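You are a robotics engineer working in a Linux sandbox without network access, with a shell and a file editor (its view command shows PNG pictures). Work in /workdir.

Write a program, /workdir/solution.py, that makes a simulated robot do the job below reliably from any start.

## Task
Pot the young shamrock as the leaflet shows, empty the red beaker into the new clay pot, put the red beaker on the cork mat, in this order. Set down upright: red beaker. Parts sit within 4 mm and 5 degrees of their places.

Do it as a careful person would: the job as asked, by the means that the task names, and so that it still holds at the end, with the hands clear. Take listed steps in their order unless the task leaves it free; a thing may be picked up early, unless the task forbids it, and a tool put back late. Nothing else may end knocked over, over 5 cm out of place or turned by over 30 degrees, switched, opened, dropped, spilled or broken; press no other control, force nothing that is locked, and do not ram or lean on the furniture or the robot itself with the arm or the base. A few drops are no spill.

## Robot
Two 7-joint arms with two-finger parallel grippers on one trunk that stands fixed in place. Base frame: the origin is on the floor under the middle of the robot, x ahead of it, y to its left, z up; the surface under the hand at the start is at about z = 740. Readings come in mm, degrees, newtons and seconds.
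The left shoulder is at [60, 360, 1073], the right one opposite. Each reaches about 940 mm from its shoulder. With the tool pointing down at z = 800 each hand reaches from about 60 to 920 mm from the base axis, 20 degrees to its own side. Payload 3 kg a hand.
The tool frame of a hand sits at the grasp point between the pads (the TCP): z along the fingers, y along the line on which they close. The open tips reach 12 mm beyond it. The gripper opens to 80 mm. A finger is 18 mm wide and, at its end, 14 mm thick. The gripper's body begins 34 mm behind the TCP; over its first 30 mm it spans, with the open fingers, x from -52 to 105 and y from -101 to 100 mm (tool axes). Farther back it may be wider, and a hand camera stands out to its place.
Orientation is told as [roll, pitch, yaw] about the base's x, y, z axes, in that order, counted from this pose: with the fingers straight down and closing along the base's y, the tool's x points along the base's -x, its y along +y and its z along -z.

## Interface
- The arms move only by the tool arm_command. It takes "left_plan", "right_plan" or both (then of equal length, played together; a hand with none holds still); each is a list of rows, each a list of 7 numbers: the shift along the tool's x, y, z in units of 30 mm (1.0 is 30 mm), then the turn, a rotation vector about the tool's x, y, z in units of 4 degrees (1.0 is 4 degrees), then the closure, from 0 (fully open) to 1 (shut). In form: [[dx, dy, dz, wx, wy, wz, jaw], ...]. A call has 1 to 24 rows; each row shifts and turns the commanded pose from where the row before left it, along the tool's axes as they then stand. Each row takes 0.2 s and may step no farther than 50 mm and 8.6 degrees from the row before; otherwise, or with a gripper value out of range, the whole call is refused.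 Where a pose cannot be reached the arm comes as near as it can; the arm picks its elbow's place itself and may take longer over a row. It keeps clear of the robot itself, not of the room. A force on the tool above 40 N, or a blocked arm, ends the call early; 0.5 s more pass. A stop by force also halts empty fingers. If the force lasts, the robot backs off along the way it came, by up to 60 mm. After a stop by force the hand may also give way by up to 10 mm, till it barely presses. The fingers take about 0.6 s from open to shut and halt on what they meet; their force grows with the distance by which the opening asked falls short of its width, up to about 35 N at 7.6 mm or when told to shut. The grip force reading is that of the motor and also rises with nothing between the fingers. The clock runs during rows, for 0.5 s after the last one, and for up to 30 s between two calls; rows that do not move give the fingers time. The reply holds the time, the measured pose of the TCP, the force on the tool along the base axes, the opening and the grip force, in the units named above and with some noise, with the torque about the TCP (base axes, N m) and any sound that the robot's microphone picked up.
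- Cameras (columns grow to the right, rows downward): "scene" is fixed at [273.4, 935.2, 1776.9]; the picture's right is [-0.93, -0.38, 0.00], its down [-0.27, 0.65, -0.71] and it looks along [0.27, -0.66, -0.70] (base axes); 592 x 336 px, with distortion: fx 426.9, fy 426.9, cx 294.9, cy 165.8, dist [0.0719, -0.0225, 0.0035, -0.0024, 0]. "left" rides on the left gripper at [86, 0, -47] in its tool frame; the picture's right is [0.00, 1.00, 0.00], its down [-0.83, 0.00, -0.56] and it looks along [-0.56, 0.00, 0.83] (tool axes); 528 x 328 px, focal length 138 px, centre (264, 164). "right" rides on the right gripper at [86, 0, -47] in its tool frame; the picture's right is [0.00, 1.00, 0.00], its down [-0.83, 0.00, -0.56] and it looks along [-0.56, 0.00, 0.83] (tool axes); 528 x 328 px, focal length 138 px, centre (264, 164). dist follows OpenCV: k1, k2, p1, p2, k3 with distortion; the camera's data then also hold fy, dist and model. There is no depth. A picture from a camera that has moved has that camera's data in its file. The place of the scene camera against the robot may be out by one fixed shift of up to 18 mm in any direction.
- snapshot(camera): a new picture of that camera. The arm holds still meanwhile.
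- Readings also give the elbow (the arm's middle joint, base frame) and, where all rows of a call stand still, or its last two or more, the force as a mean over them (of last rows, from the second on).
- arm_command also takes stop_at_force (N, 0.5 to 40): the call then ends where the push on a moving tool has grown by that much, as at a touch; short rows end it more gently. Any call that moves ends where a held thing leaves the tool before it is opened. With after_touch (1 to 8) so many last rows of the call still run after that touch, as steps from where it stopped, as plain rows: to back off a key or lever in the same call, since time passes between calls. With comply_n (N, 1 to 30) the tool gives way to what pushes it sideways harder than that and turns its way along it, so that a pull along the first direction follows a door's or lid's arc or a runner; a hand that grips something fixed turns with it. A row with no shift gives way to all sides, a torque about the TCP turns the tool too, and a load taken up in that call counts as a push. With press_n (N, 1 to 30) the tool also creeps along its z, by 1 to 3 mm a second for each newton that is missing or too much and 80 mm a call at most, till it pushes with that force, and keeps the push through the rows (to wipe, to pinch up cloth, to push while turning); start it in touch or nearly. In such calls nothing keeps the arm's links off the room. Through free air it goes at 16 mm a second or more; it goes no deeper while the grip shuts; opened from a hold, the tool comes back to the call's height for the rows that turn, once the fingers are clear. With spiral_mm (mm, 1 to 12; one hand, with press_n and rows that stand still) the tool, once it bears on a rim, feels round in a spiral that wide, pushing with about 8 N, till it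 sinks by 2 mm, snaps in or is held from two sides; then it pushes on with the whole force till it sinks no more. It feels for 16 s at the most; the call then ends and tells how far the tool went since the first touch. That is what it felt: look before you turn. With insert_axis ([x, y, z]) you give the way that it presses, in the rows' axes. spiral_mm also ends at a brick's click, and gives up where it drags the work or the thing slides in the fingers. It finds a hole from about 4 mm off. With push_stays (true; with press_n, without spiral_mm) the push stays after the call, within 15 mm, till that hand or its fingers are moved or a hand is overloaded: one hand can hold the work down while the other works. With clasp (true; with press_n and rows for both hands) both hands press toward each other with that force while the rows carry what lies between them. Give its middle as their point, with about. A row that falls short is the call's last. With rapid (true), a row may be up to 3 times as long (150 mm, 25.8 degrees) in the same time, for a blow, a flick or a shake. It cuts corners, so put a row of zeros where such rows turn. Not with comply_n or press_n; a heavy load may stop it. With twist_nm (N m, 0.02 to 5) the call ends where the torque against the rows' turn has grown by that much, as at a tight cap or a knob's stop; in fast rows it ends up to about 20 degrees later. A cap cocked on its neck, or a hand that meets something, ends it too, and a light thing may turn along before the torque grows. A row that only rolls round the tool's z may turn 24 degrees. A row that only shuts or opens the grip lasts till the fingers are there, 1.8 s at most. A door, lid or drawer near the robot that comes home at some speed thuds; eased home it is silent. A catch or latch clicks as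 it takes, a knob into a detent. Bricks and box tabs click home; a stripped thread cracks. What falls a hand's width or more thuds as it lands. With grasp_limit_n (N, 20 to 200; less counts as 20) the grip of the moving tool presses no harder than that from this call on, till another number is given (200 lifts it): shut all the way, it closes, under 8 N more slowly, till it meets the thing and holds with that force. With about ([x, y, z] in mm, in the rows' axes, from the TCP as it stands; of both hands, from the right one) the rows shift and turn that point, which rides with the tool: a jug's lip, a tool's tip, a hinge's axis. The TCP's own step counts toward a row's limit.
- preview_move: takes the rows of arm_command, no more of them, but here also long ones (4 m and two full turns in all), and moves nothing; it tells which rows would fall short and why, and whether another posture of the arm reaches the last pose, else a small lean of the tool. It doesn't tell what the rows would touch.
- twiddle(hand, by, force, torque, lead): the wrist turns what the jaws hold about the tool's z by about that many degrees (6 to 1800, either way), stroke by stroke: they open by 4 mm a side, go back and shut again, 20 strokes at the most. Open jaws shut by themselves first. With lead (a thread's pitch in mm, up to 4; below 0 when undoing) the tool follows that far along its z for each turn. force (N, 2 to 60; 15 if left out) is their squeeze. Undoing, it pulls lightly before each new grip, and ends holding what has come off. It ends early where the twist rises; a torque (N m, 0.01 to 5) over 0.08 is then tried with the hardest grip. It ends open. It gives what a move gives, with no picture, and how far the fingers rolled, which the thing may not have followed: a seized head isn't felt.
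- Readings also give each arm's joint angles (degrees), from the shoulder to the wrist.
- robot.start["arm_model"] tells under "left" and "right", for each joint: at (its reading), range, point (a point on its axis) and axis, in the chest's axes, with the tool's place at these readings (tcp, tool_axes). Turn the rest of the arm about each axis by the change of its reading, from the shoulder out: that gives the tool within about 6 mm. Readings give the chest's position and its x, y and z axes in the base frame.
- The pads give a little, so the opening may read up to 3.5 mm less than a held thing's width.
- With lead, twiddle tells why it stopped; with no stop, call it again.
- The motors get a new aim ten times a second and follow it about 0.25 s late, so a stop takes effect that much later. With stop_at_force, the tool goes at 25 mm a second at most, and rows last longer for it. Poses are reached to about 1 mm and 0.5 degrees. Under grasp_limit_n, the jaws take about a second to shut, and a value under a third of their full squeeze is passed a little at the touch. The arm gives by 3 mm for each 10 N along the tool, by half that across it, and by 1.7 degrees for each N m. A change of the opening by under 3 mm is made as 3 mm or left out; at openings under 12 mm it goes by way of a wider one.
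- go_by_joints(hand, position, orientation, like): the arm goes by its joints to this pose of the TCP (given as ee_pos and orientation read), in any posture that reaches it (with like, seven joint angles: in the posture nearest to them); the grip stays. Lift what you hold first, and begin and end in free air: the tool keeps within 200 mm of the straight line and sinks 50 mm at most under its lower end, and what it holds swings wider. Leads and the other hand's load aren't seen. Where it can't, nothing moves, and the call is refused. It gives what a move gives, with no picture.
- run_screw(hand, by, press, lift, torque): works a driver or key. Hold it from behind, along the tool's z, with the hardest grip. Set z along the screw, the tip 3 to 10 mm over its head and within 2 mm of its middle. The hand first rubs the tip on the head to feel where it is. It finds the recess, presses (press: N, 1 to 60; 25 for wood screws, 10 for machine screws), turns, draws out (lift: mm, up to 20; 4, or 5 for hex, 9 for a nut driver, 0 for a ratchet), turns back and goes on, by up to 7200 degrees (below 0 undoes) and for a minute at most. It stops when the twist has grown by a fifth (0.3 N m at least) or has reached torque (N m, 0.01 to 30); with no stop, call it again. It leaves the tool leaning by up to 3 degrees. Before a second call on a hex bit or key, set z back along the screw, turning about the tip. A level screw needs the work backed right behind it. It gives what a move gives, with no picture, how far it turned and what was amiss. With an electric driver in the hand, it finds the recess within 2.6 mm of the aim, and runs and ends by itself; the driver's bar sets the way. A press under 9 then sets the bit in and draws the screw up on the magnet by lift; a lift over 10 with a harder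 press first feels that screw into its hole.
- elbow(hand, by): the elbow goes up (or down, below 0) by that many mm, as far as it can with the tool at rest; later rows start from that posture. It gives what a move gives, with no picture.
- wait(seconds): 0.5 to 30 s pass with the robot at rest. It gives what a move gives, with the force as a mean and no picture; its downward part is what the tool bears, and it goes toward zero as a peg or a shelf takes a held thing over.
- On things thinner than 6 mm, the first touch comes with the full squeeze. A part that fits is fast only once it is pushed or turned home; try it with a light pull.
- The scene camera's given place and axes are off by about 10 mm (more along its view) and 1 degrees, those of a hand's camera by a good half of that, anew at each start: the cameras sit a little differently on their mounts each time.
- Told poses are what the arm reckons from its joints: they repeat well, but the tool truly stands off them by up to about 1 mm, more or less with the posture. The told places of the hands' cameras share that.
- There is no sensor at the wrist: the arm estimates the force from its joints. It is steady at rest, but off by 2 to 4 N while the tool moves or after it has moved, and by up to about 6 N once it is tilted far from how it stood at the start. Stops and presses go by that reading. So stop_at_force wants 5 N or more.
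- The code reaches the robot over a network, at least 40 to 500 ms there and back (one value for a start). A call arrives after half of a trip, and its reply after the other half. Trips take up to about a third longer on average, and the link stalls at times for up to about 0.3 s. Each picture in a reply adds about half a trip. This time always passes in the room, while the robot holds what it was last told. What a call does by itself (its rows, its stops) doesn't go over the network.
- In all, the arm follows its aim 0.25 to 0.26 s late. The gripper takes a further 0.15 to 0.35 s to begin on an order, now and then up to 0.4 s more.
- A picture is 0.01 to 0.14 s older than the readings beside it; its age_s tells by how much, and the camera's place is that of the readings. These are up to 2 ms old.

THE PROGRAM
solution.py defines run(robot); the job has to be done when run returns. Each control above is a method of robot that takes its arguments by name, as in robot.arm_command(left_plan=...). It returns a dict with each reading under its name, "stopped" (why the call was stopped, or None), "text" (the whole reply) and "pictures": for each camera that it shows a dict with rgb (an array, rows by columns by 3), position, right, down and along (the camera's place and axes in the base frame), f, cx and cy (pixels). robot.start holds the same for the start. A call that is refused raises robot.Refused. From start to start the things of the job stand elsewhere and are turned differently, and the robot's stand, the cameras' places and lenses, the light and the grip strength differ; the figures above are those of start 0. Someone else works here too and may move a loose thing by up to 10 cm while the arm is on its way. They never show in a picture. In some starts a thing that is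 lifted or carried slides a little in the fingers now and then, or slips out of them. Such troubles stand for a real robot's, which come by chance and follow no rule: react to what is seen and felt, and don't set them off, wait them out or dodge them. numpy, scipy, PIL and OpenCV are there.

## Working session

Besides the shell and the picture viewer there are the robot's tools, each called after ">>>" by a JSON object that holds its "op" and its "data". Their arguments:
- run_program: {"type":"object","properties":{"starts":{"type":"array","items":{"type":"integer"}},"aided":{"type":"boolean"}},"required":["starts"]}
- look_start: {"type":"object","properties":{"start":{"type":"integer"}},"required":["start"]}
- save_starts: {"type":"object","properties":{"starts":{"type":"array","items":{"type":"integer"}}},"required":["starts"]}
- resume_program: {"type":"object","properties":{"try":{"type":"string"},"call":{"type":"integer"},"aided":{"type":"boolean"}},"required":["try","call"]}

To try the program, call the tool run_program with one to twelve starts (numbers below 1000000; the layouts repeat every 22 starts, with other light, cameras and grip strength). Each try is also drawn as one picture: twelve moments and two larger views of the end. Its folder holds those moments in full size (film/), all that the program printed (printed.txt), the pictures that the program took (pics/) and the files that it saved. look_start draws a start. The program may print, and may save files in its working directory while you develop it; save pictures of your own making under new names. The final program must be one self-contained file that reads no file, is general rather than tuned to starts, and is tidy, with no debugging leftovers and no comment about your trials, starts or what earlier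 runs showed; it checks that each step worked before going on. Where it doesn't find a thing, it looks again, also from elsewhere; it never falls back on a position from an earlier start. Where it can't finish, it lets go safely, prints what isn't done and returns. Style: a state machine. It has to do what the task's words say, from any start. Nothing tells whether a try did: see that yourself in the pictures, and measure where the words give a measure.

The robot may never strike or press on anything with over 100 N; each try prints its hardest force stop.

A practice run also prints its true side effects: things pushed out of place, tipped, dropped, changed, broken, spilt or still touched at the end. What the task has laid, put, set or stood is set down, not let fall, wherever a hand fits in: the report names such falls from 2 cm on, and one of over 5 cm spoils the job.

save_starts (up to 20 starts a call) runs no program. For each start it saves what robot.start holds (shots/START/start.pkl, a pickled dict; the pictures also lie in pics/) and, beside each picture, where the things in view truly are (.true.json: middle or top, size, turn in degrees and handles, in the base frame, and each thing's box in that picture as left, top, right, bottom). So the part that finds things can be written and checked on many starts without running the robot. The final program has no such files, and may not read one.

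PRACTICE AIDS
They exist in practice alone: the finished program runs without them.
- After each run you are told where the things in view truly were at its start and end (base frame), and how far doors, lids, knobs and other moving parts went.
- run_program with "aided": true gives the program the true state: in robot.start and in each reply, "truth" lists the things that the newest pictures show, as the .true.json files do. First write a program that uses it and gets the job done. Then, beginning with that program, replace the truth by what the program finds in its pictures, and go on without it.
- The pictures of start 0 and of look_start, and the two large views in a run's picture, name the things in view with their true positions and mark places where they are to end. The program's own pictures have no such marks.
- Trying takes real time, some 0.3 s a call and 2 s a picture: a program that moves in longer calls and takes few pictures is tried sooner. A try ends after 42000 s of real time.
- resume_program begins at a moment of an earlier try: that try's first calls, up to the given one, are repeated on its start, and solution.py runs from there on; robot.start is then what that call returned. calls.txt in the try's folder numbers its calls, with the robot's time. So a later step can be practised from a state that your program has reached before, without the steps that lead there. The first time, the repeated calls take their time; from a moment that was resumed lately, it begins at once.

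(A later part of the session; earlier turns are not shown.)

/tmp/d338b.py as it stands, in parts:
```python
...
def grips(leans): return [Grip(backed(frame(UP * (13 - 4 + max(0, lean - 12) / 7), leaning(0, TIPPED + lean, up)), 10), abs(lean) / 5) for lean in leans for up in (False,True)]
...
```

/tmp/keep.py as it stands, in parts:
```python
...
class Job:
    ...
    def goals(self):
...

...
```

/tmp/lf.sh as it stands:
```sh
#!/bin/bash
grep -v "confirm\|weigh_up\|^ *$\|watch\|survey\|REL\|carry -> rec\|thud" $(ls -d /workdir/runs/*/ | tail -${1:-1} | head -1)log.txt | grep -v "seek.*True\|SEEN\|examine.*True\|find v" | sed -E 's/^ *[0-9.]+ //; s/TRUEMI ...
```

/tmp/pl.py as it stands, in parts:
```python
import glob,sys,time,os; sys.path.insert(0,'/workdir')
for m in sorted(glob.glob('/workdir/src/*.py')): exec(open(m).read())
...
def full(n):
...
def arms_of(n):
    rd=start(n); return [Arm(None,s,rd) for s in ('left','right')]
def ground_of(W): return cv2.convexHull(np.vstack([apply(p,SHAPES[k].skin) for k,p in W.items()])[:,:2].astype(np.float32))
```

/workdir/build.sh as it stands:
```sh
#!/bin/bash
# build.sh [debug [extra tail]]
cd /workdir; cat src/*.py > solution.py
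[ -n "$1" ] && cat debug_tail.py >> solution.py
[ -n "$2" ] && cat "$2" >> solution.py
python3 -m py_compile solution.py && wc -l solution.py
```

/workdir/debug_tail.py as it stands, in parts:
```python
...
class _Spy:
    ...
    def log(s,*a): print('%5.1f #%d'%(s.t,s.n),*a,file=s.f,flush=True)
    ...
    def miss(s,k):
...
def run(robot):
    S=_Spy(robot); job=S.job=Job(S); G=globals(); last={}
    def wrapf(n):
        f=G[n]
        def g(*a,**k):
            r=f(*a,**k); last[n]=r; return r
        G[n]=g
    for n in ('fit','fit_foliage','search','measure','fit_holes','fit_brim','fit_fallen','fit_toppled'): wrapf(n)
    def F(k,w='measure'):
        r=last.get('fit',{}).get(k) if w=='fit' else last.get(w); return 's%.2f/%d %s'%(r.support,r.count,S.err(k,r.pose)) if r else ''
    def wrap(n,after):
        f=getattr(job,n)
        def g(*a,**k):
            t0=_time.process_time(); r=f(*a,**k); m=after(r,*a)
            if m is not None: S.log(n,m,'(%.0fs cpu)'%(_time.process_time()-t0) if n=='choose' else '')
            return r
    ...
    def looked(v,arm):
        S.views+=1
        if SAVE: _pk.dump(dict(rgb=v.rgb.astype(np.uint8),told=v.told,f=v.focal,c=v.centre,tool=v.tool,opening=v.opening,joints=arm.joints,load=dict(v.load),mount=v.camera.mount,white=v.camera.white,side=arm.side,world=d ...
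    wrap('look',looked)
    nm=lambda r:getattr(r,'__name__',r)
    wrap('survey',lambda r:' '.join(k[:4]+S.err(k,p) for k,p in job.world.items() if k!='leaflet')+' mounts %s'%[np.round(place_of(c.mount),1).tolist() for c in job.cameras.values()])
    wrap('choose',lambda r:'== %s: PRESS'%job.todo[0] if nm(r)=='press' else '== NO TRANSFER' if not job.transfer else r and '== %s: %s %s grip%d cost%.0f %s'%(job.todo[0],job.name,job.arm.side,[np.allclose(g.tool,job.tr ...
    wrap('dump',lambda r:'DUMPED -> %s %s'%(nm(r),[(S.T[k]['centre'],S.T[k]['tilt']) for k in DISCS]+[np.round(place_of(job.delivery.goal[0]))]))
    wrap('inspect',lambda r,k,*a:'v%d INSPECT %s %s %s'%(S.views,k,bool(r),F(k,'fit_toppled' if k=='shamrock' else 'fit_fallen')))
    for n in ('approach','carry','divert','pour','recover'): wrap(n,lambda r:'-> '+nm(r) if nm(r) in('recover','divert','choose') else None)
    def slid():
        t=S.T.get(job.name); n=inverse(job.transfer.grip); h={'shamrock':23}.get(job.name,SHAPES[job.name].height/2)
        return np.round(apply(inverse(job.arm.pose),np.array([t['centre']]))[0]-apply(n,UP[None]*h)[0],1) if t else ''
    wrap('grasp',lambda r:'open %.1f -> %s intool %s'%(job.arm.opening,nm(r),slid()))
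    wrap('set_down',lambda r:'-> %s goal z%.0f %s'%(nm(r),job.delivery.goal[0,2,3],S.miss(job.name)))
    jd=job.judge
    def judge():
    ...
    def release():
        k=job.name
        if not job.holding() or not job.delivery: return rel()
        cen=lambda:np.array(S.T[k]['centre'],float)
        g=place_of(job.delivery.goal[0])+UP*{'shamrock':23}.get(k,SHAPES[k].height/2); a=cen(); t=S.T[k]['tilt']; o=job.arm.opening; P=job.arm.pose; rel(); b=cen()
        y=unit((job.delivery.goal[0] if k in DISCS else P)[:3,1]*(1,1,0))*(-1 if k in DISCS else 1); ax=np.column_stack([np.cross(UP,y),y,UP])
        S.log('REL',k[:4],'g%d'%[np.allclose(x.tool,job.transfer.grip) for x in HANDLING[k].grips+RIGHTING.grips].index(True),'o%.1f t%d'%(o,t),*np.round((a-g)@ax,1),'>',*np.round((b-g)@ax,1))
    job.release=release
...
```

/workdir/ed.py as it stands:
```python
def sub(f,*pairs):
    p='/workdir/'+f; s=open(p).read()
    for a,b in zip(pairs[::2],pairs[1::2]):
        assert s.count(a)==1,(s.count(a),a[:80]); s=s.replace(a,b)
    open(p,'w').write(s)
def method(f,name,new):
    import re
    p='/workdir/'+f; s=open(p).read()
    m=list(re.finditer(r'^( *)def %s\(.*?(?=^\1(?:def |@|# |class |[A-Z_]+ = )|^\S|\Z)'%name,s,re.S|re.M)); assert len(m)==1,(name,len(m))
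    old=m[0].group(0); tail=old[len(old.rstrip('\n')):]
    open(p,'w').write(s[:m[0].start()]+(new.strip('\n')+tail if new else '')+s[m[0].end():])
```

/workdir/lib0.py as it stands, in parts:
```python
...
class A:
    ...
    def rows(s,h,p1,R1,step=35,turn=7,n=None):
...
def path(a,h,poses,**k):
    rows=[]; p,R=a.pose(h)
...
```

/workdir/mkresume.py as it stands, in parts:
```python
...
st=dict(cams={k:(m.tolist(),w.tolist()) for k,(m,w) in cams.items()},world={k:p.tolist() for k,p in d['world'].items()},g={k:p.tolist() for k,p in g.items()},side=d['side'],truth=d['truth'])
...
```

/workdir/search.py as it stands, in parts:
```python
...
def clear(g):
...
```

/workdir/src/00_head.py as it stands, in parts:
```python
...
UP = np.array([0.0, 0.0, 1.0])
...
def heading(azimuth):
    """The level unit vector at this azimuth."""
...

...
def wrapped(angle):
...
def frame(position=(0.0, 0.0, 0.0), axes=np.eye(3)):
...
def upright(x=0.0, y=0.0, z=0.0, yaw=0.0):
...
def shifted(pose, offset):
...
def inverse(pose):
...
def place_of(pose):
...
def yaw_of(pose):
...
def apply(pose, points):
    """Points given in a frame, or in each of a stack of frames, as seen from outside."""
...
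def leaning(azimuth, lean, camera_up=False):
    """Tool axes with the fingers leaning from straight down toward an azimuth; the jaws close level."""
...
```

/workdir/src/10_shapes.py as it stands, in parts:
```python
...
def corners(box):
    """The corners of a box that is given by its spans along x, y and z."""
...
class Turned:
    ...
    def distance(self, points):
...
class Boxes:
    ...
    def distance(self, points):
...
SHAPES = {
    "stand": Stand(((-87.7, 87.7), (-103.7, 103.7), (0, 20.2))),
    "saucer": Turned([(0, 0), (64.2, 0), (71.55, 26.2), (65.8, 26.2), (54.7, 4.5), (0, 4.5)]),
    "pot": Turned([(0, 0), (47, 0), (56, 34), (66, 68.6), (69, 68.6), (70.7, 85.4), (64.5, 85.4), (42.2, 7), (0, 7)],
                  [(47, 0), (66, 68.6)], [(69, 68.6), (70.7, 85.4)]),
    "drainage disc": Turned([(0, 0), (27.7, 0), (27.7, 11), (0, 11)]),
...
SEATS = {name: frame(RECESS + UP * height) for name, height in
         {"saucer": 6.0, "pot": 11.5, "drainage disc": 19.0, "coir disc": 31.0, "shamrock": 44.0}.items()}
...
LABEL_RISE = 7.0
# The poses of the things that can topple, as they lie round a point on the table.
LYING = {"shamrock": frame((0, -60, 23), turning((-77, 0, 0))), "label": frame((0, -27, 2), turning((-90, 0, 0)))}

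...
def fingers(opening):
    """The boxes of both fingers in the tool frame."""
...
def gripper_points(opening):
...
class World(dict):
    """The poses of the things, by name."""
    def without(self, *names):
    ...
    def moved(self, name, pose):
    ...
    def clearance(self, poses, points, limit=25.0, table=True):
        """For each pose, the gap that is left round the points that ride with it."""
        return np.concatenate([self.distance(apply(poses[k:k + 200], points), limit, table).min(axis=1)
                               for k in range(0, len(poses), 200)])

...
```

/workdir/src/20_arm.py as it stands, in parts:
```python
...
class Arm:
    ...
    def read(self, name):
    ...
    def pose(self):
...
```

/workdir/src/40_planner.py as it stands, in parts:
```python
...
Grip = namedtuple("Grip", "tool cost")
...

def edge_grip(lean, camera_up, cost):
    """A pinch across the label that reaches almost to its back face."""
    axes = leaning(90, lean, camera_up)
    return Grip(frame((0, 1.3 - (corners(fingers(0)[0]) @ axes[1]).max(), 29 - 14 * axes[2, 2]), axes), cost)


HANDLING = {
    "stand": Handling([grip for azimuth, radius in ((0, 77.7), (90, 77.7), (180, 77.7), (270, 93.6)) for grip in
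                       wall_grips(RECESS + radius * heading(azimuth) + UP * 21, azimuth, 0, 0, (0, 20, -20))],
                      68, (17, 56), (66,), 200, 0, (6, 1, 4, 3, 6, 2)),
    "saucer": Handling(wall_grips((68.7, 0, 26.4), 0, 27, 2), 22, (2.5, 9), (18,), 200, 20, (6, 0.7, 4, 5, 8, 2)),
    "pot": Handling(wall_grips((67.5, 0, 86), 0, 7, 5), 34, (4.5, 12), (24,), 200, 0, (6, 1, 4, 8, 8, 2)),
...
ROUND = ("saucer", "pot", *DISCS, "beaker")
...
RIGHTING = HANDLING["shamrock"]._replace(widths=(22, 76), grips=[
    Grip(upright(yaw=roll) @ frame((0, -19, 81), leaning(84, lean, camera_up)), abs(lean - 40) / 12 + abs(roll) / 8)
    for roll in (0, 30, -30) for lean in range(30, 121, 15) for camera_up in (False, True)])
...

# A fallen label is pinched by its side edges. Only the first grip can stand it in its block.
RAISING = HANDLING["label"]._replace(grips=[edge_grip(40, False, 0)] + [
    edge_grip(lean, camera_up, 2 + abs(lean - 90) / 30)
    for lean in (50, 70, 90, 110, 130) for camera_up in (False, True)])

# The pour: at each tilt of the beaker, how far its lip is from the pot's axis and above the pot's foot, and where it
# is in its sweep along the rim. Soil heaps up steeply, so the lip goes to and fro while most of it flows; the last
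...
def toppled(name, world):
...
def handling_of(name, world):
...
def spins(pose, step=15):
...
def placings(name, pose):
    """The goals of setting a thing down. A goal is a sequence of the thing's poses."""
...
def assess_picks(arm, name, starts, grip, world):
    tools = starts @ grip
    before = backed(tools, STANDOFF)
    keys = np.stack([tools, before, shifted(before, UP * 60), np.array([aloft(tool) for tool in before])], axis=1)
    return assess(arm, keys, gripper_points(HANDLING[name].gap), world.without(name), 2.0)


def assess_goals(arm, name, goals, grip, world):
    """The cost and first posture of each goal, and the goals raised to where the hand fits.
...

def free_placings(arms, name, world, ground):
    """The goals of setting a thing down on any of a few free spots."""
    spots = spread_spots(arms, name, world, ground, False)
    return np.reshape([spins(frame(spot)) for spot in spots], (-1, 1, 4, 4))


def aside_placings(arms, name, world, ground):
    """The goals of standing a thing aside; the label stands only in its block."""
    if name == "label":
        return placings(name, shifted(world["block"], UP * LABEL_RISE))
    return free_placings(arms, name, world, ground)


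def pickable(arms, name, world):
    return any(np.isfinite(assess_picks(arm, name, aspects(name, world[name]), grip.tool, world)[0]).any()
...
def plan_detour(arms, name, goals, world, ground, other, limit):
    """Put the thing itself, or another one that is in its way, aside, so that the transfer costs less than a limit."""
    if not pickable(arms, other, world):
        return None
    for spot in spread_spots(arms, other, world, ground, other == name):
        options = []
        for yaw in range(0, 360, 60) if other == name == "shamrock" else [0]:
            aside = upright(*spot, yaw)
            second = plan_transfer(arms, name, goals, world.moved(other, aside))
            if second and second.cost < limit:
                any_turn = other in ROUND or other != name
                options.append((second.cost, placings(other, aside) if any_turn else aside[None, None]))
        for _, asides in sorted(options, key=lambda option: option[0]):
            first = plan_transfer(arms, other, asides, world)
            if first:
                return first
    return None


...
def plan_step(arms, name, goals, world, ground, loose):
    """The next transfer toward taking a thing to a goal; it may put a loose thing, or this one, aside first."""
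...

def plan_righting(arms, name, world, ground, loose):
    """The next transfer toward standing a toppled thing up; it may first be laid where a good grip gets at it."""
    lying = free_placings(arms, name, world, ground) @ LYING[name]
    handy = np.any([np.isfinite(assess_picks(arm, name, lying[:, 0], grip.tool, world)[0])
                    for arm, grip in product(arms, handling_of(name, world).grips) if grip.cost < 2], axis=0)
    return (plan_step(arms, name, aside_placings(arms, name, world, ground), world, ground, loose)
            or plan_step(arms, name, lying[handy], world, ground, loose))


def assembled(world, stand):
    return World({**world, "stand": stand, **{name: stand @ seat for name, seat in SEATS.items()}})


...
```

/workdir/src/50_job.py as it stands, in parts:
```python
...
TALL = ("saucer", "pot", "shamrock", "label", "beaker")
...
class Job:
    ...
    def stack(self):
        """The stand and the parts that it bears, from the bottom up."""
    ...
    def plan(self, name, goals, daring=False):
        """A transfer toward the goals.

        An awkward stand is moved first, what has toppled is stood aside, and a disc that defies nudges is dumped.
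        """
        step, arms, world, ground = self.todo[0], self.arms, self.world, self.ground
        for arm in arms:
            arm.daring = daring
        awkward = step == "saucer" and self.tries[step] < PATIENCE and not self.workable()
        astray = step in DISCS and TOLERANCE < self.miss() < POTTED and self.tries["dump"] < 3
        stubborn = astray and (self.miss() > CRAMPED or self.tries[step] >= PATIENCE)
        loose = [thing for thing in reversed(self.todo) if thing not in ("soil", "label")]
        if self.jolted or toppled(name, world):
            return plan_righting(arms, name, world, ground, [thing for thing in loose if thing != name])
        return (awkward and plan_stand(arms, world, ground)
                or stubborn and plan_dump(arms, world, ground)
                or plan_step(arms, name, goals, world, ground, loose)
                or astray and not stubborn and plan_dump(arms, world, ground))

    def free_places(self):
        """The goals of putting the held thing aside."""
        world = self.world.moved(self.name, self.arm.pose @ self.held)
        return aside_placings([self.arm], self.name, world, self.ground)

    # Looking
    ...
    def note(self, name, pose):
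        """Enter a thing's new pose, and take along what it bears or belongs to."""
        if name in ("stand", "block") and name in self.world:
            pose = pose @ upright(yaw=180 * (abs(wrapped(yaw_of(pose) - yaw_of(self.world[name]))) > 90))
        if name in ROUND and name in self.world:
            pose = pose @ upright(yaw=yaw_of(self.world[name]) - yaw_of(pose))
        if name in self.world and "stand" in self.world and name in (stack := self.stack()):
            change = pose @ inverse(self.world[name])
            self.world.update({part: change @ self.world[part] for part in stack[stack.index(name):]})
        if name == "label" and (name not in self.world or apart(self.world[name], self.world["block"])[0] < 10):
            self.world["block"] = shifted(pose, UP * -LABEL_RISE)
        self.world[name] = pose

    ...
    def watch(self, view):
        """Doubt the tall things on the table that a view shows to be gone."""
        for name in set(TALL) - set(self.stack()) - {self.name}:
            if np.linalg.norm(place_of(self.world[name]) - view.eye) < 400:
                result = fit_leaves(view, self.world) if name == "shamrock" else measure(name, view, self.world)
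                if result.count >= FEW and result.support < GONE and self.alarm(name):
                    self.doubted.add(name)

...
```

```bash
cd /workdir; python3 - <<'E'
import sys; sys.path.insert(0,'/workdir')
from ed import *
sub('src/50_job.py','for name in set(TALL) - set(self.stack()) - {self.name}:','for name in set(TALL) & set(self.world) - {self.name, *self.stack()}:')
E
cat /tmp/cov.py; cat /tmp/pl.py
```

```text
exec(open('/tmp/pl.py').read())
import random
K='shamrock'
def lying(x,y,az): return upright(x,y,740,az-90)@LYING
arms=arms_of(0); rng=random.Random(int(sys.argv[1])); res=Counter()
for n in range(int(sys.argv[2]),22,2):
    W0=full(n); ground=ground_of(W0)
    W=World({**W0,**{k:W0['stand']@SEATS[k] for k in ('saucer','pot','drainage disc','coir disc')}})
    a,b=place_of(W0[K])[:2],place_of(W['pot'])[:2]; out=[]
    for i in range(4):
        for _ in range(200):
            p=a+(b-a)*rng.uniform(0,1)+heading(rng.uniform(0,360))[:2]*rng.uniform(20,110); az=rng.uniform(0,360); P=lying(*p,az)
            if W.without(K).distance(apply(P,SHAPES[K].skin),table=False).min()>0 and p[0]>560: break
        t0=time.time(); WW=W.moved(K,P); how='';
        for arm in arms: arm.daring=False
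        T=plan_righting(arms,WW,ground,['beaker'])
        if not T:
            for arm in arms: arm.daring=True
            T=plan_righting(arms,WW,ground,['beaker']); how='D'
        kind='NONE' if not T else T.name[:4] if T.name!=K else ('up' if T.goals[0,0,2,2]>.9 else 'lay')
        g=[np.allclose(g.tool,T.grip) for g in RIGHTING.grips].index(True) if T and T.name==K else None
        res[kind+how]+=1; out.append('%s%s(%d,%d,az%d pot%d) %s %.0fs'%(kind,how,*p,wrapped(az),np.linalg.norm(p-b),'' if g is None else 'r%dl%d'%(g//14,30+15*(g%14//2)),time.time()-t0))
    print(n,' | '.join(out),flush=True)
print(res)
import glob,sys,time,os; sys.path.insert(0,'/workdir')
for m in sorted(glob.glob('/workdir/src/*.py')): exec(open(m).read())
from tools import *
tilt_of=lambda p:np.degrees(np.arccos(np.clip(p[2,2],-1,1)))
KEY={'drain':'drainage disc','coir':'coir disc','plant':'shamrock'}
def layout(n):
    W=World()
    for k,t in truth(n).items():
        if k in NAMES:
            k=KEY.get(NAMES[k],NAMES[k]); P=upright(t['centre'][0],t['centre'][1],t['foot_top_z'][0],t['yaw'])
            W[k]=P@frame((0,-96.5,0)) if k=='leaflet' else P
    W['block']=shifted(W['label'],-7*UP)
    return W
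import pickle
for f in surveys():
    n=int(f.split('start')[1].split('/')[0])%22
EXTRA={}
if os.path.exists('/workdir/tmp/extra.pkl'): EXTRA=pickle.load(open('/workdir/tmp/extra.pkl','rb'))
else:
    for f in surveys():
        n=int(f.split('start')[1].split('/')[0])%22; T=true_of(pickle.load(open(f,'rb')))
        EXTRA[n]={k:T[k] for k in ('mat','leaflet') if k in T}
    pickle.dump(EXTRA,open('/workdir/tmp/extra.pkl','wb'))
def full(n):
    W=layout(n)
    for k,t in EXTRA.get(n,{}).items():
        P=upright(t['centre'][0],t['centre'][1],740,t['yaw']); W[k]=P@frame((0,-96.5,0)) if k=='leaflet' else P
    W.setdefault('leaflet',upright(max(925,max(p[0,3]+SHAPES[k].radius*.8 for k,p in W.items() if abs(p[1,3])<250)+20),0,740,-90))
    if 'mat' not in W:
        for y in range(-380,-600,-10):
            if W.distance(np.array([[620,y,750.]]),200,table=False)[0]>90: break
        W['mat']=upright(620,y,740,0)
    return W
def arms_of(n):
    rd=start(n); return [Arm(None,s,rd) for s in ('left','right')]
def ground_of(W): return cv2.convexHull(np.vstack([apply(p,SHAPES[k].skin) for k,p in W.items()])[:,:2].astype(np.float32))
```

```bash
cd /workdir; cat > /tmp/covl.py <<'E'
exec(open('/tmp/pl.py').read())
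import random
K='label'
arms=arms_of(0); rng=random.Random(int(sys.argv[1])); res=Counter()
def step(WW,ground,loose):
    for daring in (False,True):
        for arm in arms: arm.daring=daring
        T=plan_righting(arms,K,WW,ground,loose)
        if T: return T
for n in range(int(sys.argv[2]),22,2):
    W0=full(n); ground=ground_of(W0)
    W=World({**W0,**{k:W0['stand']@SEATS[k] for k in ('saucer','pot','drainage disc','coir disc','shamrock')}})
    a,b=place_of(W0[K])[:2],place_of(W['stand']@SEATS[K])[:2]; out=[]
    for i in range(4):
        for _ in range(400):
            p=a+(b-a)*rng.uniform(0,1)+heading(rng.uniform(0,360))[:2]*rng.uniform(20,80); az=rng.uniform(0,360); P=upright(*p,740,az)@LYING[K]
            if W.without(K).distance(apply(P,SHAPES[K].skin),table=False).min()>0 and p[0]>560: break
        t0=time.time(); WW=W.moved(K,P); seq=[]
        for _ in range(4):
            T=step(WW,ground,['beaker'])
            if not T: seq.append('NONE'); break
            if T.name!=K: 
                seq.append(T.name[:4]); WW=WW.moved(T.name,T.goals[0,0]); continue
            g=[np.allclose(g.tool,T.grip) for g in RAISING.grips].index(True)
            if T.goals[0,0,2,2]>.9: seq.append('up'); break
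            T.arm.readings=dict(T.arm.readings); costs,_,goals=assess_goals(T.arm,K,T.goals,T.grip,WW); seq.append('lay%d'%g); WW=WW.moved(K,goals[costs.argmin(),0])
        res[' '.join(s[:3] for s in seq)]+=1; out.append('%s(%d,%d,az%d st%d) %.0fs'%('>'.join(seq),*p,wrapped(az+90),W.without(K).distance(np.array([[*p,750]]),200,table=False)[0],time.time()-t0))
    print(n,' | '.join(out),flush=True)
print(res)
E
(timeout 550 python3 /tmp/covl.py 1 0 > /tmp/c0.txt 2>&1 & timeout 550 python3 /tmp/covl.py 2 1 > /tmp/c1.txt 2>&1; wait); cat /tmp/c0.txt /tmp/c1.txt
```

```text
Traceback (most recent call last):
  File "/tmp/covl.py", line 20, in <module>
    T=step(WW,ground,['beaker'])
  File "/tmp/covl.py", line 8, in step
    T=plan_righting(arms,K,WW,ground,loose)
  File "<string>", line 399, in plan_righting
  File "<string>", line 379, in plan_step
  File "<string>", line 289, in plan_transfer
  File "<string>", line 228, in assess_goals
  File "<string>", line 129, in clearance
ValueError: need at least one array to concatenate
1 NONE(647,-148,az147 st41) 1s | lay0>lay0>lay0>lay0(623,-106,az88 st77) 24s | up(678,-66,az-173 st30) 2s | NONE(708,-186,az-68 st44) 1s
Traceback (most recent call last):
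  File "/tmp/covl.py", line 20, in <module>
    T=step(WW,ground,['beaker'])
  File "/tmp/covl.py", line 8, in step
    T=plan_righting(arms,K,WW,ground,loose)
  File "<string>", line 399, in plan_righting
  File "<string>", line 379, in plan_step
  File "<string>", line 289, in plan_transfer
  File "<string>", line 228, in assess_goals
  File "<string>", line 129, in clearance
ValueError: need at least one array to concatenate
```

```bash
cd /workdir; python3 - <<'E'
import sys; sys.path.insert(0,'/workdir')
from ed import *
sub('src/10_shapes.py','for k in range(0, len(poses), 200)])','for k in range(0, len(poses) + 1, 200)])')
E
cat > /tmp/dbg.py <<'E'
exec(open('/tmp/pl.py').read())
K='label'; arms=arms_of(0); g=RAISING.grips[0].tool
for a in arms: a.daring=True
print(np.round(g,2)); print(World().clearance((upright(700,0,740)@LYING[K]@g)[None],gripper_points(72)), World().clearance((upright(700,0,747)@g)[None],gripper_points(68)))
for n in range(22):
    W0=full(n); ground=ground_of(W0)
    W=World({**W0,**{k:W0['stand']@SEATS[k] for k in ('saucer','pot','drainage disc','coir disc','shamrock')}})
    ly=free_placings(arms,K,W,ground)@LYING[K]
    H=[np.isfinite(assess_picks(a,K,ly[:,0],g,W)[0]).sum() for a in arms]
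    G=aside_placings(arms,K,W,ground); G=np.array([G[0],G[0]@upright(yaw=180)])
    print(n,len(ly),H,[np.round(assess_goals(a,K,G,g,W)[0],1) for a in arms],np.round(W.without(K).clearance(G[:,0]@g,gripper_points(68)),1),np.round(place_of(W['block'])[:2]),round(yaw_of(W['block'])))
E
python3 /tmp/dbg.py
```

```text
[[ -0.    -1.     0.     0.  ]
 [ -0.77   0.     0.64 -13.31]
 [ -0.64   0.    -0.77  39.72]
 [  0.     0.     0.     1.  ]]
[0.7] [11.74905686]
0 192 [np.int64(104), np.int64(67)] [array([2.7, inf]), array([25.6,  inf])] [10.7 -8.5] [ 611. -185.] -66
1 192 [np.int64(129), np.int64(94)] [array([2.6, inf]), array([inf, 1.7])] [10.7 10.7] [ 632. -222.] -104
2 192 [np.int64(136), np.int64(44)] [array([inf, inf]), array([inf, 3.2])] [10.7  2.5] [623. -75.] -109
3 192 [np.int64(49), np.int64(83)] [array([4.5, inf]), array([inf, inf])] [10.7 -4. ] [ 632. -127.] -100
4 192 [np.int64(108), np.int64(26)] [array([4.2, inf]), array([inf, inf])] [10.7 -1.5] [ 623. -138.] -99
5 192 [np.int64(131), np.int64(82)] [array([3.1, inf]), array([inf, 1.7])] [10.7 10.7] [ 619. -177.] -100
6 192 [np.int64(111), np.int64(93)] [array([ 3., inf]), array([6.1, inf])] [10.7 -8.5] [ 591. -256.] -67
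7 192 [np.int64(98), np.int64(53)] [array([inf, inf]), array([inf, 1.6])] [10.7 10.7] [616. -98.] -112
8 192 [np.int64(89), np.int64(33)] [array([2.2, inf]), array([inf, inf])] [10.7 -1.5] [ 609. -264.] -98
9 192 [np.int64(67), np.int64(8)] [array([5.2, inf]), array([inf, 1.7])] [ 3.4 10.7] [ 612. -154.] -101
10 192 [np.int64(100), np.int64(45)] [array([inf, inf]), array([inf, inf])] [-1.5 -6. ] [648. -86.] -95
11 192 [np.int64(131), np.int64(78)] [array([44.1,  inf]), array([inf, 1.6])] [10.7 10.7] [ 618. -166.] -115
12 192 [np.int64(121), np.int64(10)] [array([2.3, inf]), array([inf, inf])] [10.7 10.7] [ 681. -157.] -85
13 192 [np.int64(95), np.int64(89)] [array([2.2, inf]), array([43. ,  1.6])] [10.7 10.7] [ 606. -288.] -100
14 192 [np.int64(119), np.int64(43)] [array([14.9,  inf]), array([inf, inf])] [10.7 -1.5] [ 688. -228.] -119
15 192 [np.int64(134), np.int64(86)] [array([2.5, inf]), array([inf, inf])] [10.7 -8.5] [ 609. -144.] -70
16 192 [np.int64(95), np.int64(90)] [array([3.3, inf]), array([inf, 1.6])] [10.7 10.7] [ 641. -301.] -118
17 192 [np.int64(108), np.int64(24)] [array([7.6, inf]), array([inf, 2.1])] [3.5 6.7] [ 627. -185.] -111
18 192 [np.int64(87), np.int64(47)] [array([2.2, inf]), array([55.8,  inf])] [10.7 -5.1] [ 640. -245.] -90
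19 192 [np.int64(130), np.int64(60)] [array([5.3, inf]), array([inf, inf])] [10.7 -8.5] [616. -68.] -73
20 192 [np.int64(124), np.int64(43)] [array([2.5, inf]), array([inf, inf])] [10.7 -1.5] [ 630. -148.] -67
21 192 [np.int64(115), np.int64(43)] [array([ 3., inf]), array([9.7, inf])] [10.7 -8.5] [ 631. -218.] -63
```

```bash
cd /workdir; python3 - <<'E'
import sys,re; sys.path.insert(0,'/workdir')
from ed import *
P='src/40_planner.py'; J='src/50_job.py'
s=open(P).read(); a=s.index('def plan_righting'); b=s.index('def assembled'); open(P,'w').write(s[:a]+s[b:])
sub(P,'''    """Put the thing itself, or another one that is in its way, aside, so that the transfer costs less than a limit."""
    if not pickable(arms, other, world):
        return None
''','''    """Put the thing itself, or another one that is in its way, aside, so that the transfer costs less than a limit.

    A toppled thing is laid down again, where a better grip gets at it.
    """
    if not pickable(arms, other, world):
        return None
''')
sub(P,'''        for yaw in range(0, 360, 60) if other == name == "shamrock" else [0]:
            aside = upright(*spot, yaw)
''','''        for yaw in range(0, 360, 60) if other == name and name not in ROUND else [0]:
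            aside = upright(*spot, yaw) @ (LYING[name] if other == name and toppled(name, world) else frame())
''')
sub(P,'''def aside_placings(arms, name, world, ground):
    """The goals of standing a thing aside; the label stands only in its block."""
    if name == "label":
        return placings(name, shifted(world["block"], UP * LABEL_RISE))
    return free_placings(arms, name, world, ground)


''','')
sub(P,'''def free_placings(arms, name, world, ground):
    """The goals of setting a thing down on any of a few free spots."""
''','''def free_placings(arms, name, world, ground, either_way=False):
    """The goals of setting a thing down on any of a few free spots; the label stands only in its block."""
    if name == "label":
        return spins(shifted(world["block"], UP * LABEL_RISE), 180 if either_way else 360)[:, None]
''')
sub(J,'''        """The goals of putting the held thing aside."""
        world = self.world.moved(self.name, self.arm.pose @ self.held)
        return aside_placings([self.arm], self.name, world, self.ground)
''','''        """The goals of putting the held thing aside."""
        world = self.world.moved(self.name, self.arm.pose @ self.held)
        return free_placings([self.arm], self.name, world, self.ground, self.handling is RAISING)
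''')
sub(J,'''            return plan_righting(arms, name, world, ground, [thing for thing in loose if thing != name])
''','''            return plan_step(arms, name, free_placings(arms, name, world, ground, True), world, ground, [*loose, name])
''')
sub(J,'''            self.world["block"] = shifted(pose, UP * -LABEL_RISE)
''','''            pose = pose @ upright(yaw=180 * (yaw_of(pose) > 0))
            self.world["block"] = shifted(pose, UP * -LABEL_RISE)
''')
E
sed -i "s/T=plan_righting(arms,K,WW,ground,loose)/T=plan_step(arms,K,free_placings(arms,K,WW,ground,True),WW,ground,loose+[K])/" /tmp/covl.py
(timeout 550 python3 /tmp/covl.py 1 0 > /tmp/c0.txt 2>&1 & timeout 550 python3 /tmp/covl.py 2 1 > /tmp/c1.txt 2>&1; wait); cat /tmp/c0.txt /tmp/c1.txt
```

```text
0 lay3>up(607,-90,az13 st54) 3s | beak>beak>beak>beak(689,-158,az-114 st40) 1s | beak>beak>beak>beak(704,-174,az101 st50) 1s | beak>beak>beak>NONE(623,-117,az173 st26) 1s
2 beak>beak>beak>beak(730,-134,az-118 st54) 1s | beak>beak>beak>NONE(805,-98,az-57 st28) 1s | lay5>up(632,-6,az-120 st33) 4s | beak>beak>beak>lay5(607,-149,az-56 st39) 4s
4 beak>beak>beak>beak(569,-63,az-145 st39) 1s | beak>beak>beak>beak(569,-102,az-105 st33) 1s | lay4>up(687,-129,az179 st37) 12s | beak>beak>beak>beak(578,-100,az-42 st24) 1s
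6 beak>beak>beak>beak(579,-168,az45 st50) 1s | beak>beak>beak>lay5(594,-143,az11 st72) 3s | lay6>up(644,-172,az166 st35) 3s | lay8>up(641,-113,az-52 st48) 3s
8 beak>beak>beak>NONE(662,-204,az-164 st37) 1s | beak>beak>beak>NONE(569,-211,az-35 st24) 1s | beak>beak>beak>lay6(653,-204,az-119 st32) 4s | beak>beak>beak>lay6(562,-208,az92 st32) 4s
10 beak>beak>lay8>up(728,45,az-114 st42) 4s | beak>beak>beak>lay5(684,1,az-41 st15) 4s | beak>beak>beak>lay5(690,10,az-52 st21) 4s | beak>beak>beak>beak(650,-21,az60 st30) 1s
12 beak>beak>beak>lay5(781,-139,az144 st52) 5s | beak>beak>beak>NONE(750,-132,az-1 st46) 1s | beak>beak>beak>NONE(739,-169,az-144 st32) 1s | beak>beak>beak>lay7(700,-85,az46 st29) 5s
14 beak>beak>NONE(748,-237,az36 st32) 2s | beak>beak>lay6>up(745,-181,az-101 st34) 4s | beak>beak>beak>lay5(606,-91,az-11 st59) 5s | beak>beak>lay5>up(748,-185,az79 st33) 5s
16 beak>beak>beak>up(613,-200,az156 st62) 1s | beak>beak>beak>lay3(594,-244,az-14 st42) 4s | beak>beak>beak>lay3(701,-282,az41 st22) 3s | beak>beak>NONE(640,-105,az-73 st44) 1s
18 beak>beak>beak>beak(657,-179,az-58 st31) 1s | beak>beak>beak>beak(668,-176,az131 st34) 1s | beak>beak>beak>beak(655,-178,az-95 st32) 1s | beak>beak>beak>beak(697,-159,az93 st41) 1s
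20 beak>beak>beak>lay6(703,-168,az-38 st37) 3s | beak>beak>beak>NONE(764,-103,az-34 st31) 1s | beak>beak>beak>lay8(612,-61,az-33 st52) 3s | beak>beak>beak>lay4(765,-101,az-76 st29) 4s
Counter({'bea bea bea lay': 14, 'bea bea bea bea': 12, 'bea bea bea NON': 7, 'lay up': 5, 'bea bea lay up': 3, 'bea bea NON': 2, 'bea bea bea up': 1})
1 beak>beak>beak>NONE(647,-148,az147 st41) 1s | beak>beak>beak>up(623,-106,az88 st77) 1s | beak>beak>lay6>up(678,-66,az-173 st30) 5s | beak>beak>NONE(708,-186,az-68 st44) 1s
3 beak>beak>NONE(593,-69,az62 st28) 1s | beak>beak>NONE(598,16,az61 st38) 1s | beak>beak>lay7>up(584,-60,az-58 st41) 4s | beak>beak>up(563,-121,az178 st43) 1s
5 beak>beak>beak>beak(677,-182,az-11 st33) 1s | beak>beak>beak>up(619,-105,az146 st36) 1s | beak>beak>beak>lay6(560,-152,az-3 st37) 4s | lay3>up(685,-60,az-156 st35) 4s
7 up(627,-4,az141 st56) 0s | beak>beak>beak>NONE(699,-118,az-7 st37) 1s | NONE(651,25,az61 st32) 0s | NONE(649,43,az-135 st33) 0s
9 beak>beak>NONE(664,-180,az-89 st31) 1s | beak>beak>NONE(667,-167,az59 st31) 1s | beak>beak>NONE(671,-172,az-81 st36) 1s | beak>NONE(574,-224,az-12 st41) 0s
11 up(607,-95,az148 st29) 0s | NONE(672,-36,az104 st32) 0s | beak>beak>beak>beak(663,-216,az-124 st37) 1s | NONE(662,-64,az108 st47) 0s
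13 NONE(669,-210,az-111 st35) 0s | beak>beak>beak>beak(586,-361,az-40 st41) 1s | NONE(670,-183,az-102 st31) 0s | lay5>up(649,-211,az0 st48) 3s
15 beak>beak>beak>lay0(687,-182,az-72 st45) 3s | lay5>up(664,-123,az-13 st21) 2s | lay8>up(656,-50,az53 st53) 3s | lay5>up(681,-18,az5 st40) 3s
17 beak>beak>beak>beak(641,11,az-6 st24) 1s | beak>beak>beak>up(684,-210,az155 st38) 1s | beak>beak>beak>lay6(618,-108,az46 st36) 4s | beak>beak>beak>lay6(595,-137,az-33 st21) 4s
19 beak>beak>beak>beak(747,-137,az152 st40) 1s | beak>NONE(652,1,az-5 st24) 0s | beak>beak>beak>beak(752,-124,az52 st50) 1s | beak>NONE(570,-9,az-110 st35) 0s
21 beak>beak>NONE(617,-133,az-116 st43) 4s | beak>beak>lay5>up(629,-126,az158 st31) 8s | beak>beak>beak>lay6(594,-123,az-29 st66) 7s | beak>beak>NONE(632,-125,az-166 st28) 3s
Counter({'bea bea NON': 8, 'bea bea bea bea': 6, 'NON': 6, 'bea bea bea lay': 5, 'lay up': 5, 'bea bea bea up': 3, 'bea bea lay up': 3, 'bea NON': 3, 'bea bea bea NON': 2, 'up': 2, 'bea bea up': 1})
```

```bash
cd /workdir; python3 - <<'E'
import sys,re; sys.path.insert(0,'/workdir')
from ed import *
P='src/40_planner.py'; J='src/50_job.py'
s=open(P).read(); a=s.index('def edge_grip'); b=s.index('HANDLING = {')
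s=s[:a]+'''def edge_grip(y, azimuth, lean, cost):
    """A pinch across the lying label, with the fingertips almost on the ground."""
    axes = leaning(azimuth, lean, True)
    height = 0.7 - (corners(fingers(0)[0]) @ axes[2]).min()
    return Grip(inverse(LYING["label"]) @ frame((0, y, height), axes), cost)


'''+s[b:]
a=s.index('# A fallen label is pinched'); b=s.index('# The pour: at each tilt')
s=s[:a]+'''# Only the first grip on a fallen label can stand it in its block; the others serve to lay it elsewhere.
RAISING = HANDLING["label"]._replace(gap=64, widths=(40, 57), grips=[edge_grip(18, -90, 50, 0)] + [
    edge_grip(0, azimuth, lean, abs(lean) / 15) for azimuth in range(0, 360, 90) for lean in (0, -20, 20, 35, 48)])

'''+s[b:]
open(P,'w').write(s)
sub(P,'gripper_points(HANDLING[name].gap), world.without(name), 2.0)','gripper_points(handling_of(name, world).gap), world.without(name), 2.0)')
sub('src/10_shapes.py','"label": frame((0, -27, 2)','"label": frame((0, -22, 2)')
sub(J,'arm.daring = daring\n','arm.daring = daring or handling_of(name, world) is RAISING\n')
E
sed -i "s/for daring in (False,True)/for daring in (True,)/; s/for _ in range(4):/for _ in range(6):/" /tmp/covl.py
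(timeout 550 python3 /tmp/covl.py 1 0 > /tmp/c0.txt 2>&1 & timeout 550 python3 /tmp/covl.py 2 1 > /tmp/c1.txt 2>&1; wait); cat /tmp/c0.txt /tmp/c1.txt | sed 's/beak>/b/g'
```

```text
0 lay6>up(607,-90,az13 st54) 7s | lay6>up(689,-158,az-114 st40) 6s | lay8>up(704,-174,az101 st50) 6s | lay11>up(623,-117,az173 st26) 6s
2 lay11>up(730,-134,az-118 st54) 6s | bbbNONE(805,-98,az-57 st28) 1s | up(632,-6,az-120 st33) 27s | lay11>up(675,-33,az100 st24) 6s
4 up(569,-63,az-145 st39) 1s | lay3>up(569,-102,az-105 st33) 5s | lay19>up(687,-129,az179 st37) 5s | up(563,-41,az-145 st35) 1s
6 lay16>up(594,-143,az11 st72) 6s | lay6>up(644,-172,az166 st35) 6s | lay16>up(641,-113,az-52 st48) 6s | lay16>up(635,-227,az41 st27) 5s
8 blay11>up(662,-204,az-164 st37) 5s | bbbNONE(569,-211,az-35 st24) 1s | blay6>up(653,-204,az-119 st32) 6s | lay6>up(562,-208,az92 st32) 5s
10 blay17>up(728,45,az-114 st42) 29s | blay16>up(690,10,az-52 st21) 29s | bbbNONE(717,25,az57 st27) 1s | blay16>up(650,-21,az60 st30) 29s
12 lay11>up(781,-139,az144 st52) 5s | bbbNONE(750,-132,az-1 st46) 1s | lay1>up(763,-168,az36 st55) 5s | lay6>up(745,-111,az-101 st38) 5s
14 lay16>up(606,-91,az-11 st59) 6s | lay16>up(748,-185,az79 st33) 5s | lay11>up(632,-213,az87 st30) 6s | up(613,-139,az156 st57) 1s
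16 lay18>up(594,-244,az-14 st42) 6s | lay16>up(701,-282,az41 st22) 5s | lay1>up(640,-105,az-73 st44) 6s | lay1>up(638,-160,az-124 st41) 6s
18 bblay0>up(668,-176,az131 st34) 18s | lay6>up(655,-178,az-95 st32) 6s | bblay0>up(648,-183,az132 st27) 20s | lay1>up(660,-181,az15 st29) 6s
20 lay11>up(784,-119,az-166 st51) 4s | lay11>up(661,-85,az136 st29) 4s | lay16>up(665,-108,az66 st22) 4s | lay17>up(703,-168,az-38 st37) 4s
Counter({'lay up': 29, 'bea lay up': 5, 'bea bea bea NON': 4, 'up': 4, 'bea bea lay up': 2})
1 lay1>up(647,-148,az147 st41) 7s | up(623,-106,az88 st77) 1s | lay6>up(678,-66,az-173 st30) 8s | bup(708,-186,az-68 st44) 1s
3 lay1>up(593,-69,az62 st28) 7s | lay11>up(598,16,az61 st38) 6s | lay0>up(614,-18,az-153 st23) 7s | lay16>up(584,-60,az-58 st41) 7s
5 lay11>up(669,-89,az66 st43) 7s | lay6>up(561,-173,az178 st32) 8s | lay16>up(677,-182,az-11 st33) 7s | up(619,-105,az146 st36) 0s
7 lay6>up(668,-59,az-148 st23) 6s | up(627,-4,az141 st56) 1s | lay1>up(699,-118,az-7 st37) 6s | lay0>up(649,43,az-135 st33) 5s
9 lay11>up(664,-180,az-89 st31) 4s | lay11>up(667,-167,az59 st31) 4s | lay11>up(671,-172,az-81 st36) 4s | lay1>up(574,-224,az-12 st41) 4s
11 up(607,-95,az148 st29) 1s | lay11>up(672,-36,az104 st32) 6s | lay11>up(663,-216,az-124 st37) 6s | lay11>up(662,-64,az108 st47) 5s
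13 lay13>up(669,-210,az-111 st35) 5s | up(586,-361,az-40 st41) 0s | lay1>up(670,-183,az-102 st31) 5s | lay16>up(649,-211,az0 st48) 5s
15 lay1>up(687,-182,az-72 st45) 5s | lay1>up(656,-50,az53 st53) 6s | lay16>up(681,-18,az5 st40) 5s | up(648,-28,az-144 st67) 1s
17 blay16>up(641,11,az-6 st24) 6s | up(684,-210,az155 st38) 0s | lay16>up(686,-175,az-11 st26) 8s | lay11>up(575,-229,az131 st26) 4s
19 blay6>up(747,-137,az152 st40) 3s | bNONE(652,1,az-5 st24) 0s | lay16>up(752,-124,az52 st50) 4s | lay11>up(570,-9,az-110 st35) 5s
21 lay1>up(617,-133,az-116 st43) 6s | lay16>up(629,-126,az158 st31) 7s | blay11>up(689,-215,az87 st28) 7s | lay11>up(594,-123,az-29 st66) 6s
Counter({'lay up': 32, 'up': 7, 'bea lay up': 3, 'bea up': 1, 'bea NON': 1})
```

```bash
cd /workdir; python3 - <<'E'
s=open('/tmp/cov.py').read()
s=s.replace('@LYING','@LYING[K]').replace("plan_righting(arms,WW,ground,['beaker'])","plan_step(arms,K,free_placings(arms,K,WW,ground,True),WW,ground,['beaker',K,K])")
open('/tmp/cov2.py','w').write(s)
E
(timeout 570 python3 /tmp/cov2.py 1 0 > /tmp/c0.txt 2>&1 & timeout 570 python3 /tmp/cov2.py 2 1 > /tmp/c1.txt 2>&1; wait); cat /tmp/c0.txt /tmp/c1.txt | sed -E 's/\([^)]*\)//g'
```

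```text
0 up r2l30 1s | up r0l75 1s | up r0l45 11s | up r0l60 4s
2 up r0l45 3s | up r0l90 3s | up r0l60 7s | up r2l60 3s
4 up r0l60 3s | lay r0l90 30s | up r0l60 4s | up r0l60 5s
6 lay r2l75 91s | up r1l45 10s | up r0l90 4s | up r0l60 4s
8 beak  36s | beak  3s | beak  0s | up r1l60 0s
10 up r0l90 4s | up r0l45 5s | up r0l75 4s | up r2l90 2s
12 up r0l45 3s | lay r0l90 63s | up r0l75 4s | up r0l45 2s
14 beak  11s | beak  11s | beak  5s | beak  16s
16 up r0l30 8s | up r0l30 9s | up r0l45 13s | up r0l60 13s
18 up r0l45 6s | up r1l45 2s | up r1l45 4s | beak  29s
20 beak  7s | beak  11s | up r0l45 1s | beak  4s
Counter
1 up r0l60 1s | beak  3s | up r0l45 6s | up r1l60 1s
3 up r0l45 7s | up r0l45 7s | up r0l45 6s | up r0l45 6s
5 up r0l45 11s | up r0l45 10s | up r0l45 11s | up r0l45 10s
7 up r1l60 1s | up r0l45 4s | up r0l45 3s | up r2l60 2s
9 lay r2l90 59s | up r0l75 3s | up r0l30 1s | up r1l60 3s
11 up r0l45 2s | up r0l60 8s | up r0l45 3s | up r0l30 6s
13 up r2l45 1s | up r0l30 9s | up r0l60 4s | up r0l45 6s
15 up r0l75 4s | up r0l75 3s | up r0l75 4s | up r1l60 1s
17 up r2l60 2s | up r2l45 4s | up r2l60 2s | up r1l45 5s
19 beak  8s | beak  6s | up r2l45 1s | up r2l45 1s
21 up r0l75 0s | up r0l75 4s | up r0l75 2s | up r0l45 5s
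Counter
```

```bash
cd /workdir; cat > /tmp/x_l.py <<'E'
import random as _rd
K='label'
def HOOK(job,S):
    rng=_rd.Random(SEED); st=dict(at=None,left=N,on=False)
    for arm in job.arms:
        def mk(arm):
            cmd=arm.command
            def command(rows,**o):
                if job.name!=K or job.held is None or arm.closure!=1 or not st['left'] or _time.time()-T0_>LIMIT or job.asides is not None or not job.delivery or len(rows)<6 or not st['on']: return cmd(rows,**o)
                if st['at'] is None:
                    P=place_of(np.concatenate([[arm.pose@job.held],job.delivery.path])); L=np.linalg.norm(np.diff(P,axis=0),axis=1).sum(); st['f']=rng.uniform(*SPAN); st['at']=st['f']*L
                for i,r in enumerate(rows):
                    st['at']-=30*np.linalg.norm(r[:3])
                    if st['at']<0:
                        w=1-(arm.opening+14)/80; rows=[list(x) for x in rows[:i+2]]
                        for x in rows[max(0,i-2):]: x[6]=w
                        cmd(rows); cmd([[0.]*6+[w]]*3); arm.slipped=True; arm.readings['stopped']='slip'; st['left']-=1; job.tries.clear(); job.alarms.clear(); st['at']=None
                        S.wait(seconds=2.); t=S.T[K]; S.log('SLIP f%.2f'%st['f'],'from z%.0f'%(arm.pose@job.held)[2,3],t['centre'],S.miss(K)); return
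                return cmd(rows,**o)
            arm.command=command
        mk(arm)
    ca=job.carry
    def carry():
        job.delivery=None; st['on']=job.name==K and job.todo[0]==K and job.miss()>40; return ca()
    carry.__name__='carry'; job.carry=carry
    ch=job.choose
    def choose():
        st['on']=False; st['at']=None
        if job.todo[0]=='soil': job.todo=[]; return None
        return ch()
    choose.__name__='choose'; job.choose=choose
AFTER=False; T0_=_time.time()
E
cat > /tmp/xg.sh <<'E'
#!/bin/bash
cd /workdir; L=$(grep -n -m1 "== label" runs/$1/log.txt); n=${L%%:*}; V=$(head -$n runs/$1/log.txt | grep -o " v[0-9]* " | tail -1 | tr -dc 0-9); echo "$L"
(python3 mkresume.py $1 $V label; echo "SEED=1;N=20;LIMIT=500;SPAN=(.2,1);$2"; cat /tmp/x_l.py) > /tmp/tail.py; ./build.sh debug /tmp/tail.py
E
chmod +x /tmp/xg.sh
python3 - <<'E'
import sys; sys.path.insert(0,'/workdir')
from ed import *
sub('debug_tail.py',"'fit_fallen','fit_toppled')","'fit_fallen','fit_toppled','fit_label')")
sub('debug_tail.py',"'fit_toppled' if k=='shamrock' else 'fit_fallen'","{'shamrock':'fit_toppled','label':'fit_label'}.get(k,'fit_fallen')")
sub('debug_tail.py',"HANDLING[k].grips+RIGHTING.grips","HANDLING[k].grips+RIGHTING.grips+RAISING.grips")
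E
for r in 173_start2007 173_start2011 173_start2018 173_start2020 173_start2023 156_start1051 156_start1044 156_start1049 156_start1028 156_start1050 156_start382; do echo $r $(grep -m1 "== label" runs/$r/log.txt); done; /tmp/xg.sh 156_start1051 'SEED=1'
```

```text
173_start2007 1065.6 #437 choose == label: label left grip0 cost5 (0s cpu)
173_start2011 391.4 #195 choose == label: label right grip4 cost11 (0s cpu)
173_start2018 584.6 #270 choose == label: label right grip4 cost8 (0s cpu)
173_start2020 482.0 #244 choose == label: beaker right grip0 cost2 ASIDE [580. -40. 740.] (1s cpu)
173_start2023 437.9 #213 choose == label: label left grip0 cost8 (0s cpu)
156_start1051 274.2 #139 choose == label: beaker left grip0 cost3 ASIDE [600. 220. 740.] (1s cpu)
156_start1044 471.4 #217 choose == label: beaker left grip0 cost3 ASIDE [560. 120. 740.] (1s cpu)
156_start1049 438.6 #213 choose == label: label left grip0 cost6 (0s cpu)
156_start1028 492.1 #219 choose == label: label right grip4 cost8 (0s cpu)
156_start1050 492.1 #229 choose == label: label right grip4 cost8 (0s cpu)
156_start382 390.4 #214 choose == label: label left grip0 cost8 (0s cpu)
72:274.2 #139 choose == label: beaker left grip0 cost3 ASIDE [600. 220. 740.] (1s cpu)
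2114 solution.py
```

>>> {"op": "resume_program", "data": {"try": "156_start1051", "call": 139, "aided": true}}

```text
start 1051: the program ran to its end; ended at 495 s after 149 calls; force stops 0; side effects: none; picture: runs/175_start1051/film.png
truly, at the start (base frame, mm): wooden pot stand middle [769.0, -23.0, 750.0], turned -91.0 degrees; yellow name label middle [627.0, -185.0, 769.0], turned -111.0 degrees; glazed saucer middle [648.0, 228.0, 753.0], turned -1.0 degrees; new clay pot middle [867.0, 312.0, 783.0], turned 82.0 degrees; drainage disc middle [642.0, 467.0, 746.0], turned -122.0 degrees; coir disc middle [774.0, 154.0, 747.0], turned -65.0 degrees; young shamrock middle [823.0, -156.0, 763.0], turned -2.0 degrees; red beaker middle [572.0, -20.0, 810.0], turned -14.0 degrees; cork mat top [729.0, -318.0, 745.0], turned 124.0 degrees; third young leaf tuft middle [799.0, -148.0, 838.0], turned to 0.0 degrees (shut -45.0, open 60.0); fourth young leaf tuft middle [807.0, -177.0, 836.0], turned to 0.0 degrees (shut -45.0, open 60.0); second young leaf tuft middle [824.0, -128.0, 834.0], turned to 0.0 degrees (shut -45.0, open 60.0); fifth young leaf tuft middle [838.0, -179.0, 834.0], turned to 0.0 degrees (shut -45.0, open 60.0); first young leaf tuft middle [852.0, -149.0, 830.0], turned to 0.0 degrees (shut -45.0, open 60.0); little label block middle [627.0, -185.0, 750.0], turned -111.0 degrees; cork mat middle [729.0, -318.0, 743.0], turned 124.0 degrees
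truly, at the end (base frame, mm): wooden pot stand middle [769.0, -23.0, 750.0], turned -91.0 degrees; yellow name label middle [646.0, -129.0, 768.0], turned 156.0 degrees; glazed saucer middle [784.0, -22.0, 759.0], turned -33.0 degrees; new clay pot middle [784.0, -22.0, 795.0], turned 68.0 degrees; young shamrock middle [785.0, -23.0, 807.0], turned 0.0 degrees; red beaker middle [640.0, 439.0, 810.0], turned 46.0 degrees; cork mat top [729.0, -318.0, 745.0], turned 124.0 degrees
truly, parts that move: third young leaf tuft turns from -45 (shut) to 60 (open) degrees: 0 at the start, 0 to 0.1 on the way, 0.1 at the end; fourth young leaf tuft turns from -45 (shut) to 60 (open) degrees: 0 at the start, -11.9 to 0 on the way, -0.7 at the end; second young leaf tuft turns from -45 (shut) to 60 (open) degrees: 0 at the start, -21.8 to 0 on the way, -0.6 at the end; fifth young leaf tuft turns from -45 (shut) to 60 (open) degrees: 0 at the start, 0 to 0 on the way, -0 at the end; first young leaf tuft turns from -45 (shut) to 60 (open) degrees: 0 at the start, 0 to 0 on the way, -0 at the end
Stopped: no way to handle the label
label: not done
soil: not done
beaker: not done
```

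```bash
cd /workdir; /tmp/lf.sh
```

```text
#0 choose == label: beaker left grip0 cost3 ASIDE [600. 240. 740.] 
#25 grasp open 54.4 -> carry
#29    STOP the force on the tool changed by as much as was asked; the c
#35 set_down -> check goal z740 (533.4,-205.4) z740 tilt0 
#40 choose == label: label left grip0 cost5  
#53 grasp open 55.9 -> carry
#56 SLIP f0.31 from z787 [646.0, -129.0, 768.0] (108.1,-33.6) z740 tilt90
#74 inspect v20 INSPECT label True s0.76/182 e(-0.2,0.4,3.3 y101 t101/90) 
#74 choose == label: beaker left grip0 cost2 ASIDE [620. 340. 740.] 
#97 grasp open 54.0 -> carry
#101    STOP the force on the tool changed by as much as was asked; the c
#107 set_down -> check goal z740 (606.5,-277.6) z740 tilt0 
#112 choose == label: beaker left grip0 cost2 ASIDE [640. 440. 740.] 
#132 grasp open 53.9 -> carry
#142 set_down -> check goal z740 (677.3,-349.5) z740 tilt0 
#149 END todo ['label', 'soil', 'soil', 'beaker'] [] sauc (-1.3,-1.0) z746 tilt0 pot (-1.3,-1.0) z752 tilt0 drai (-2.2,-
```

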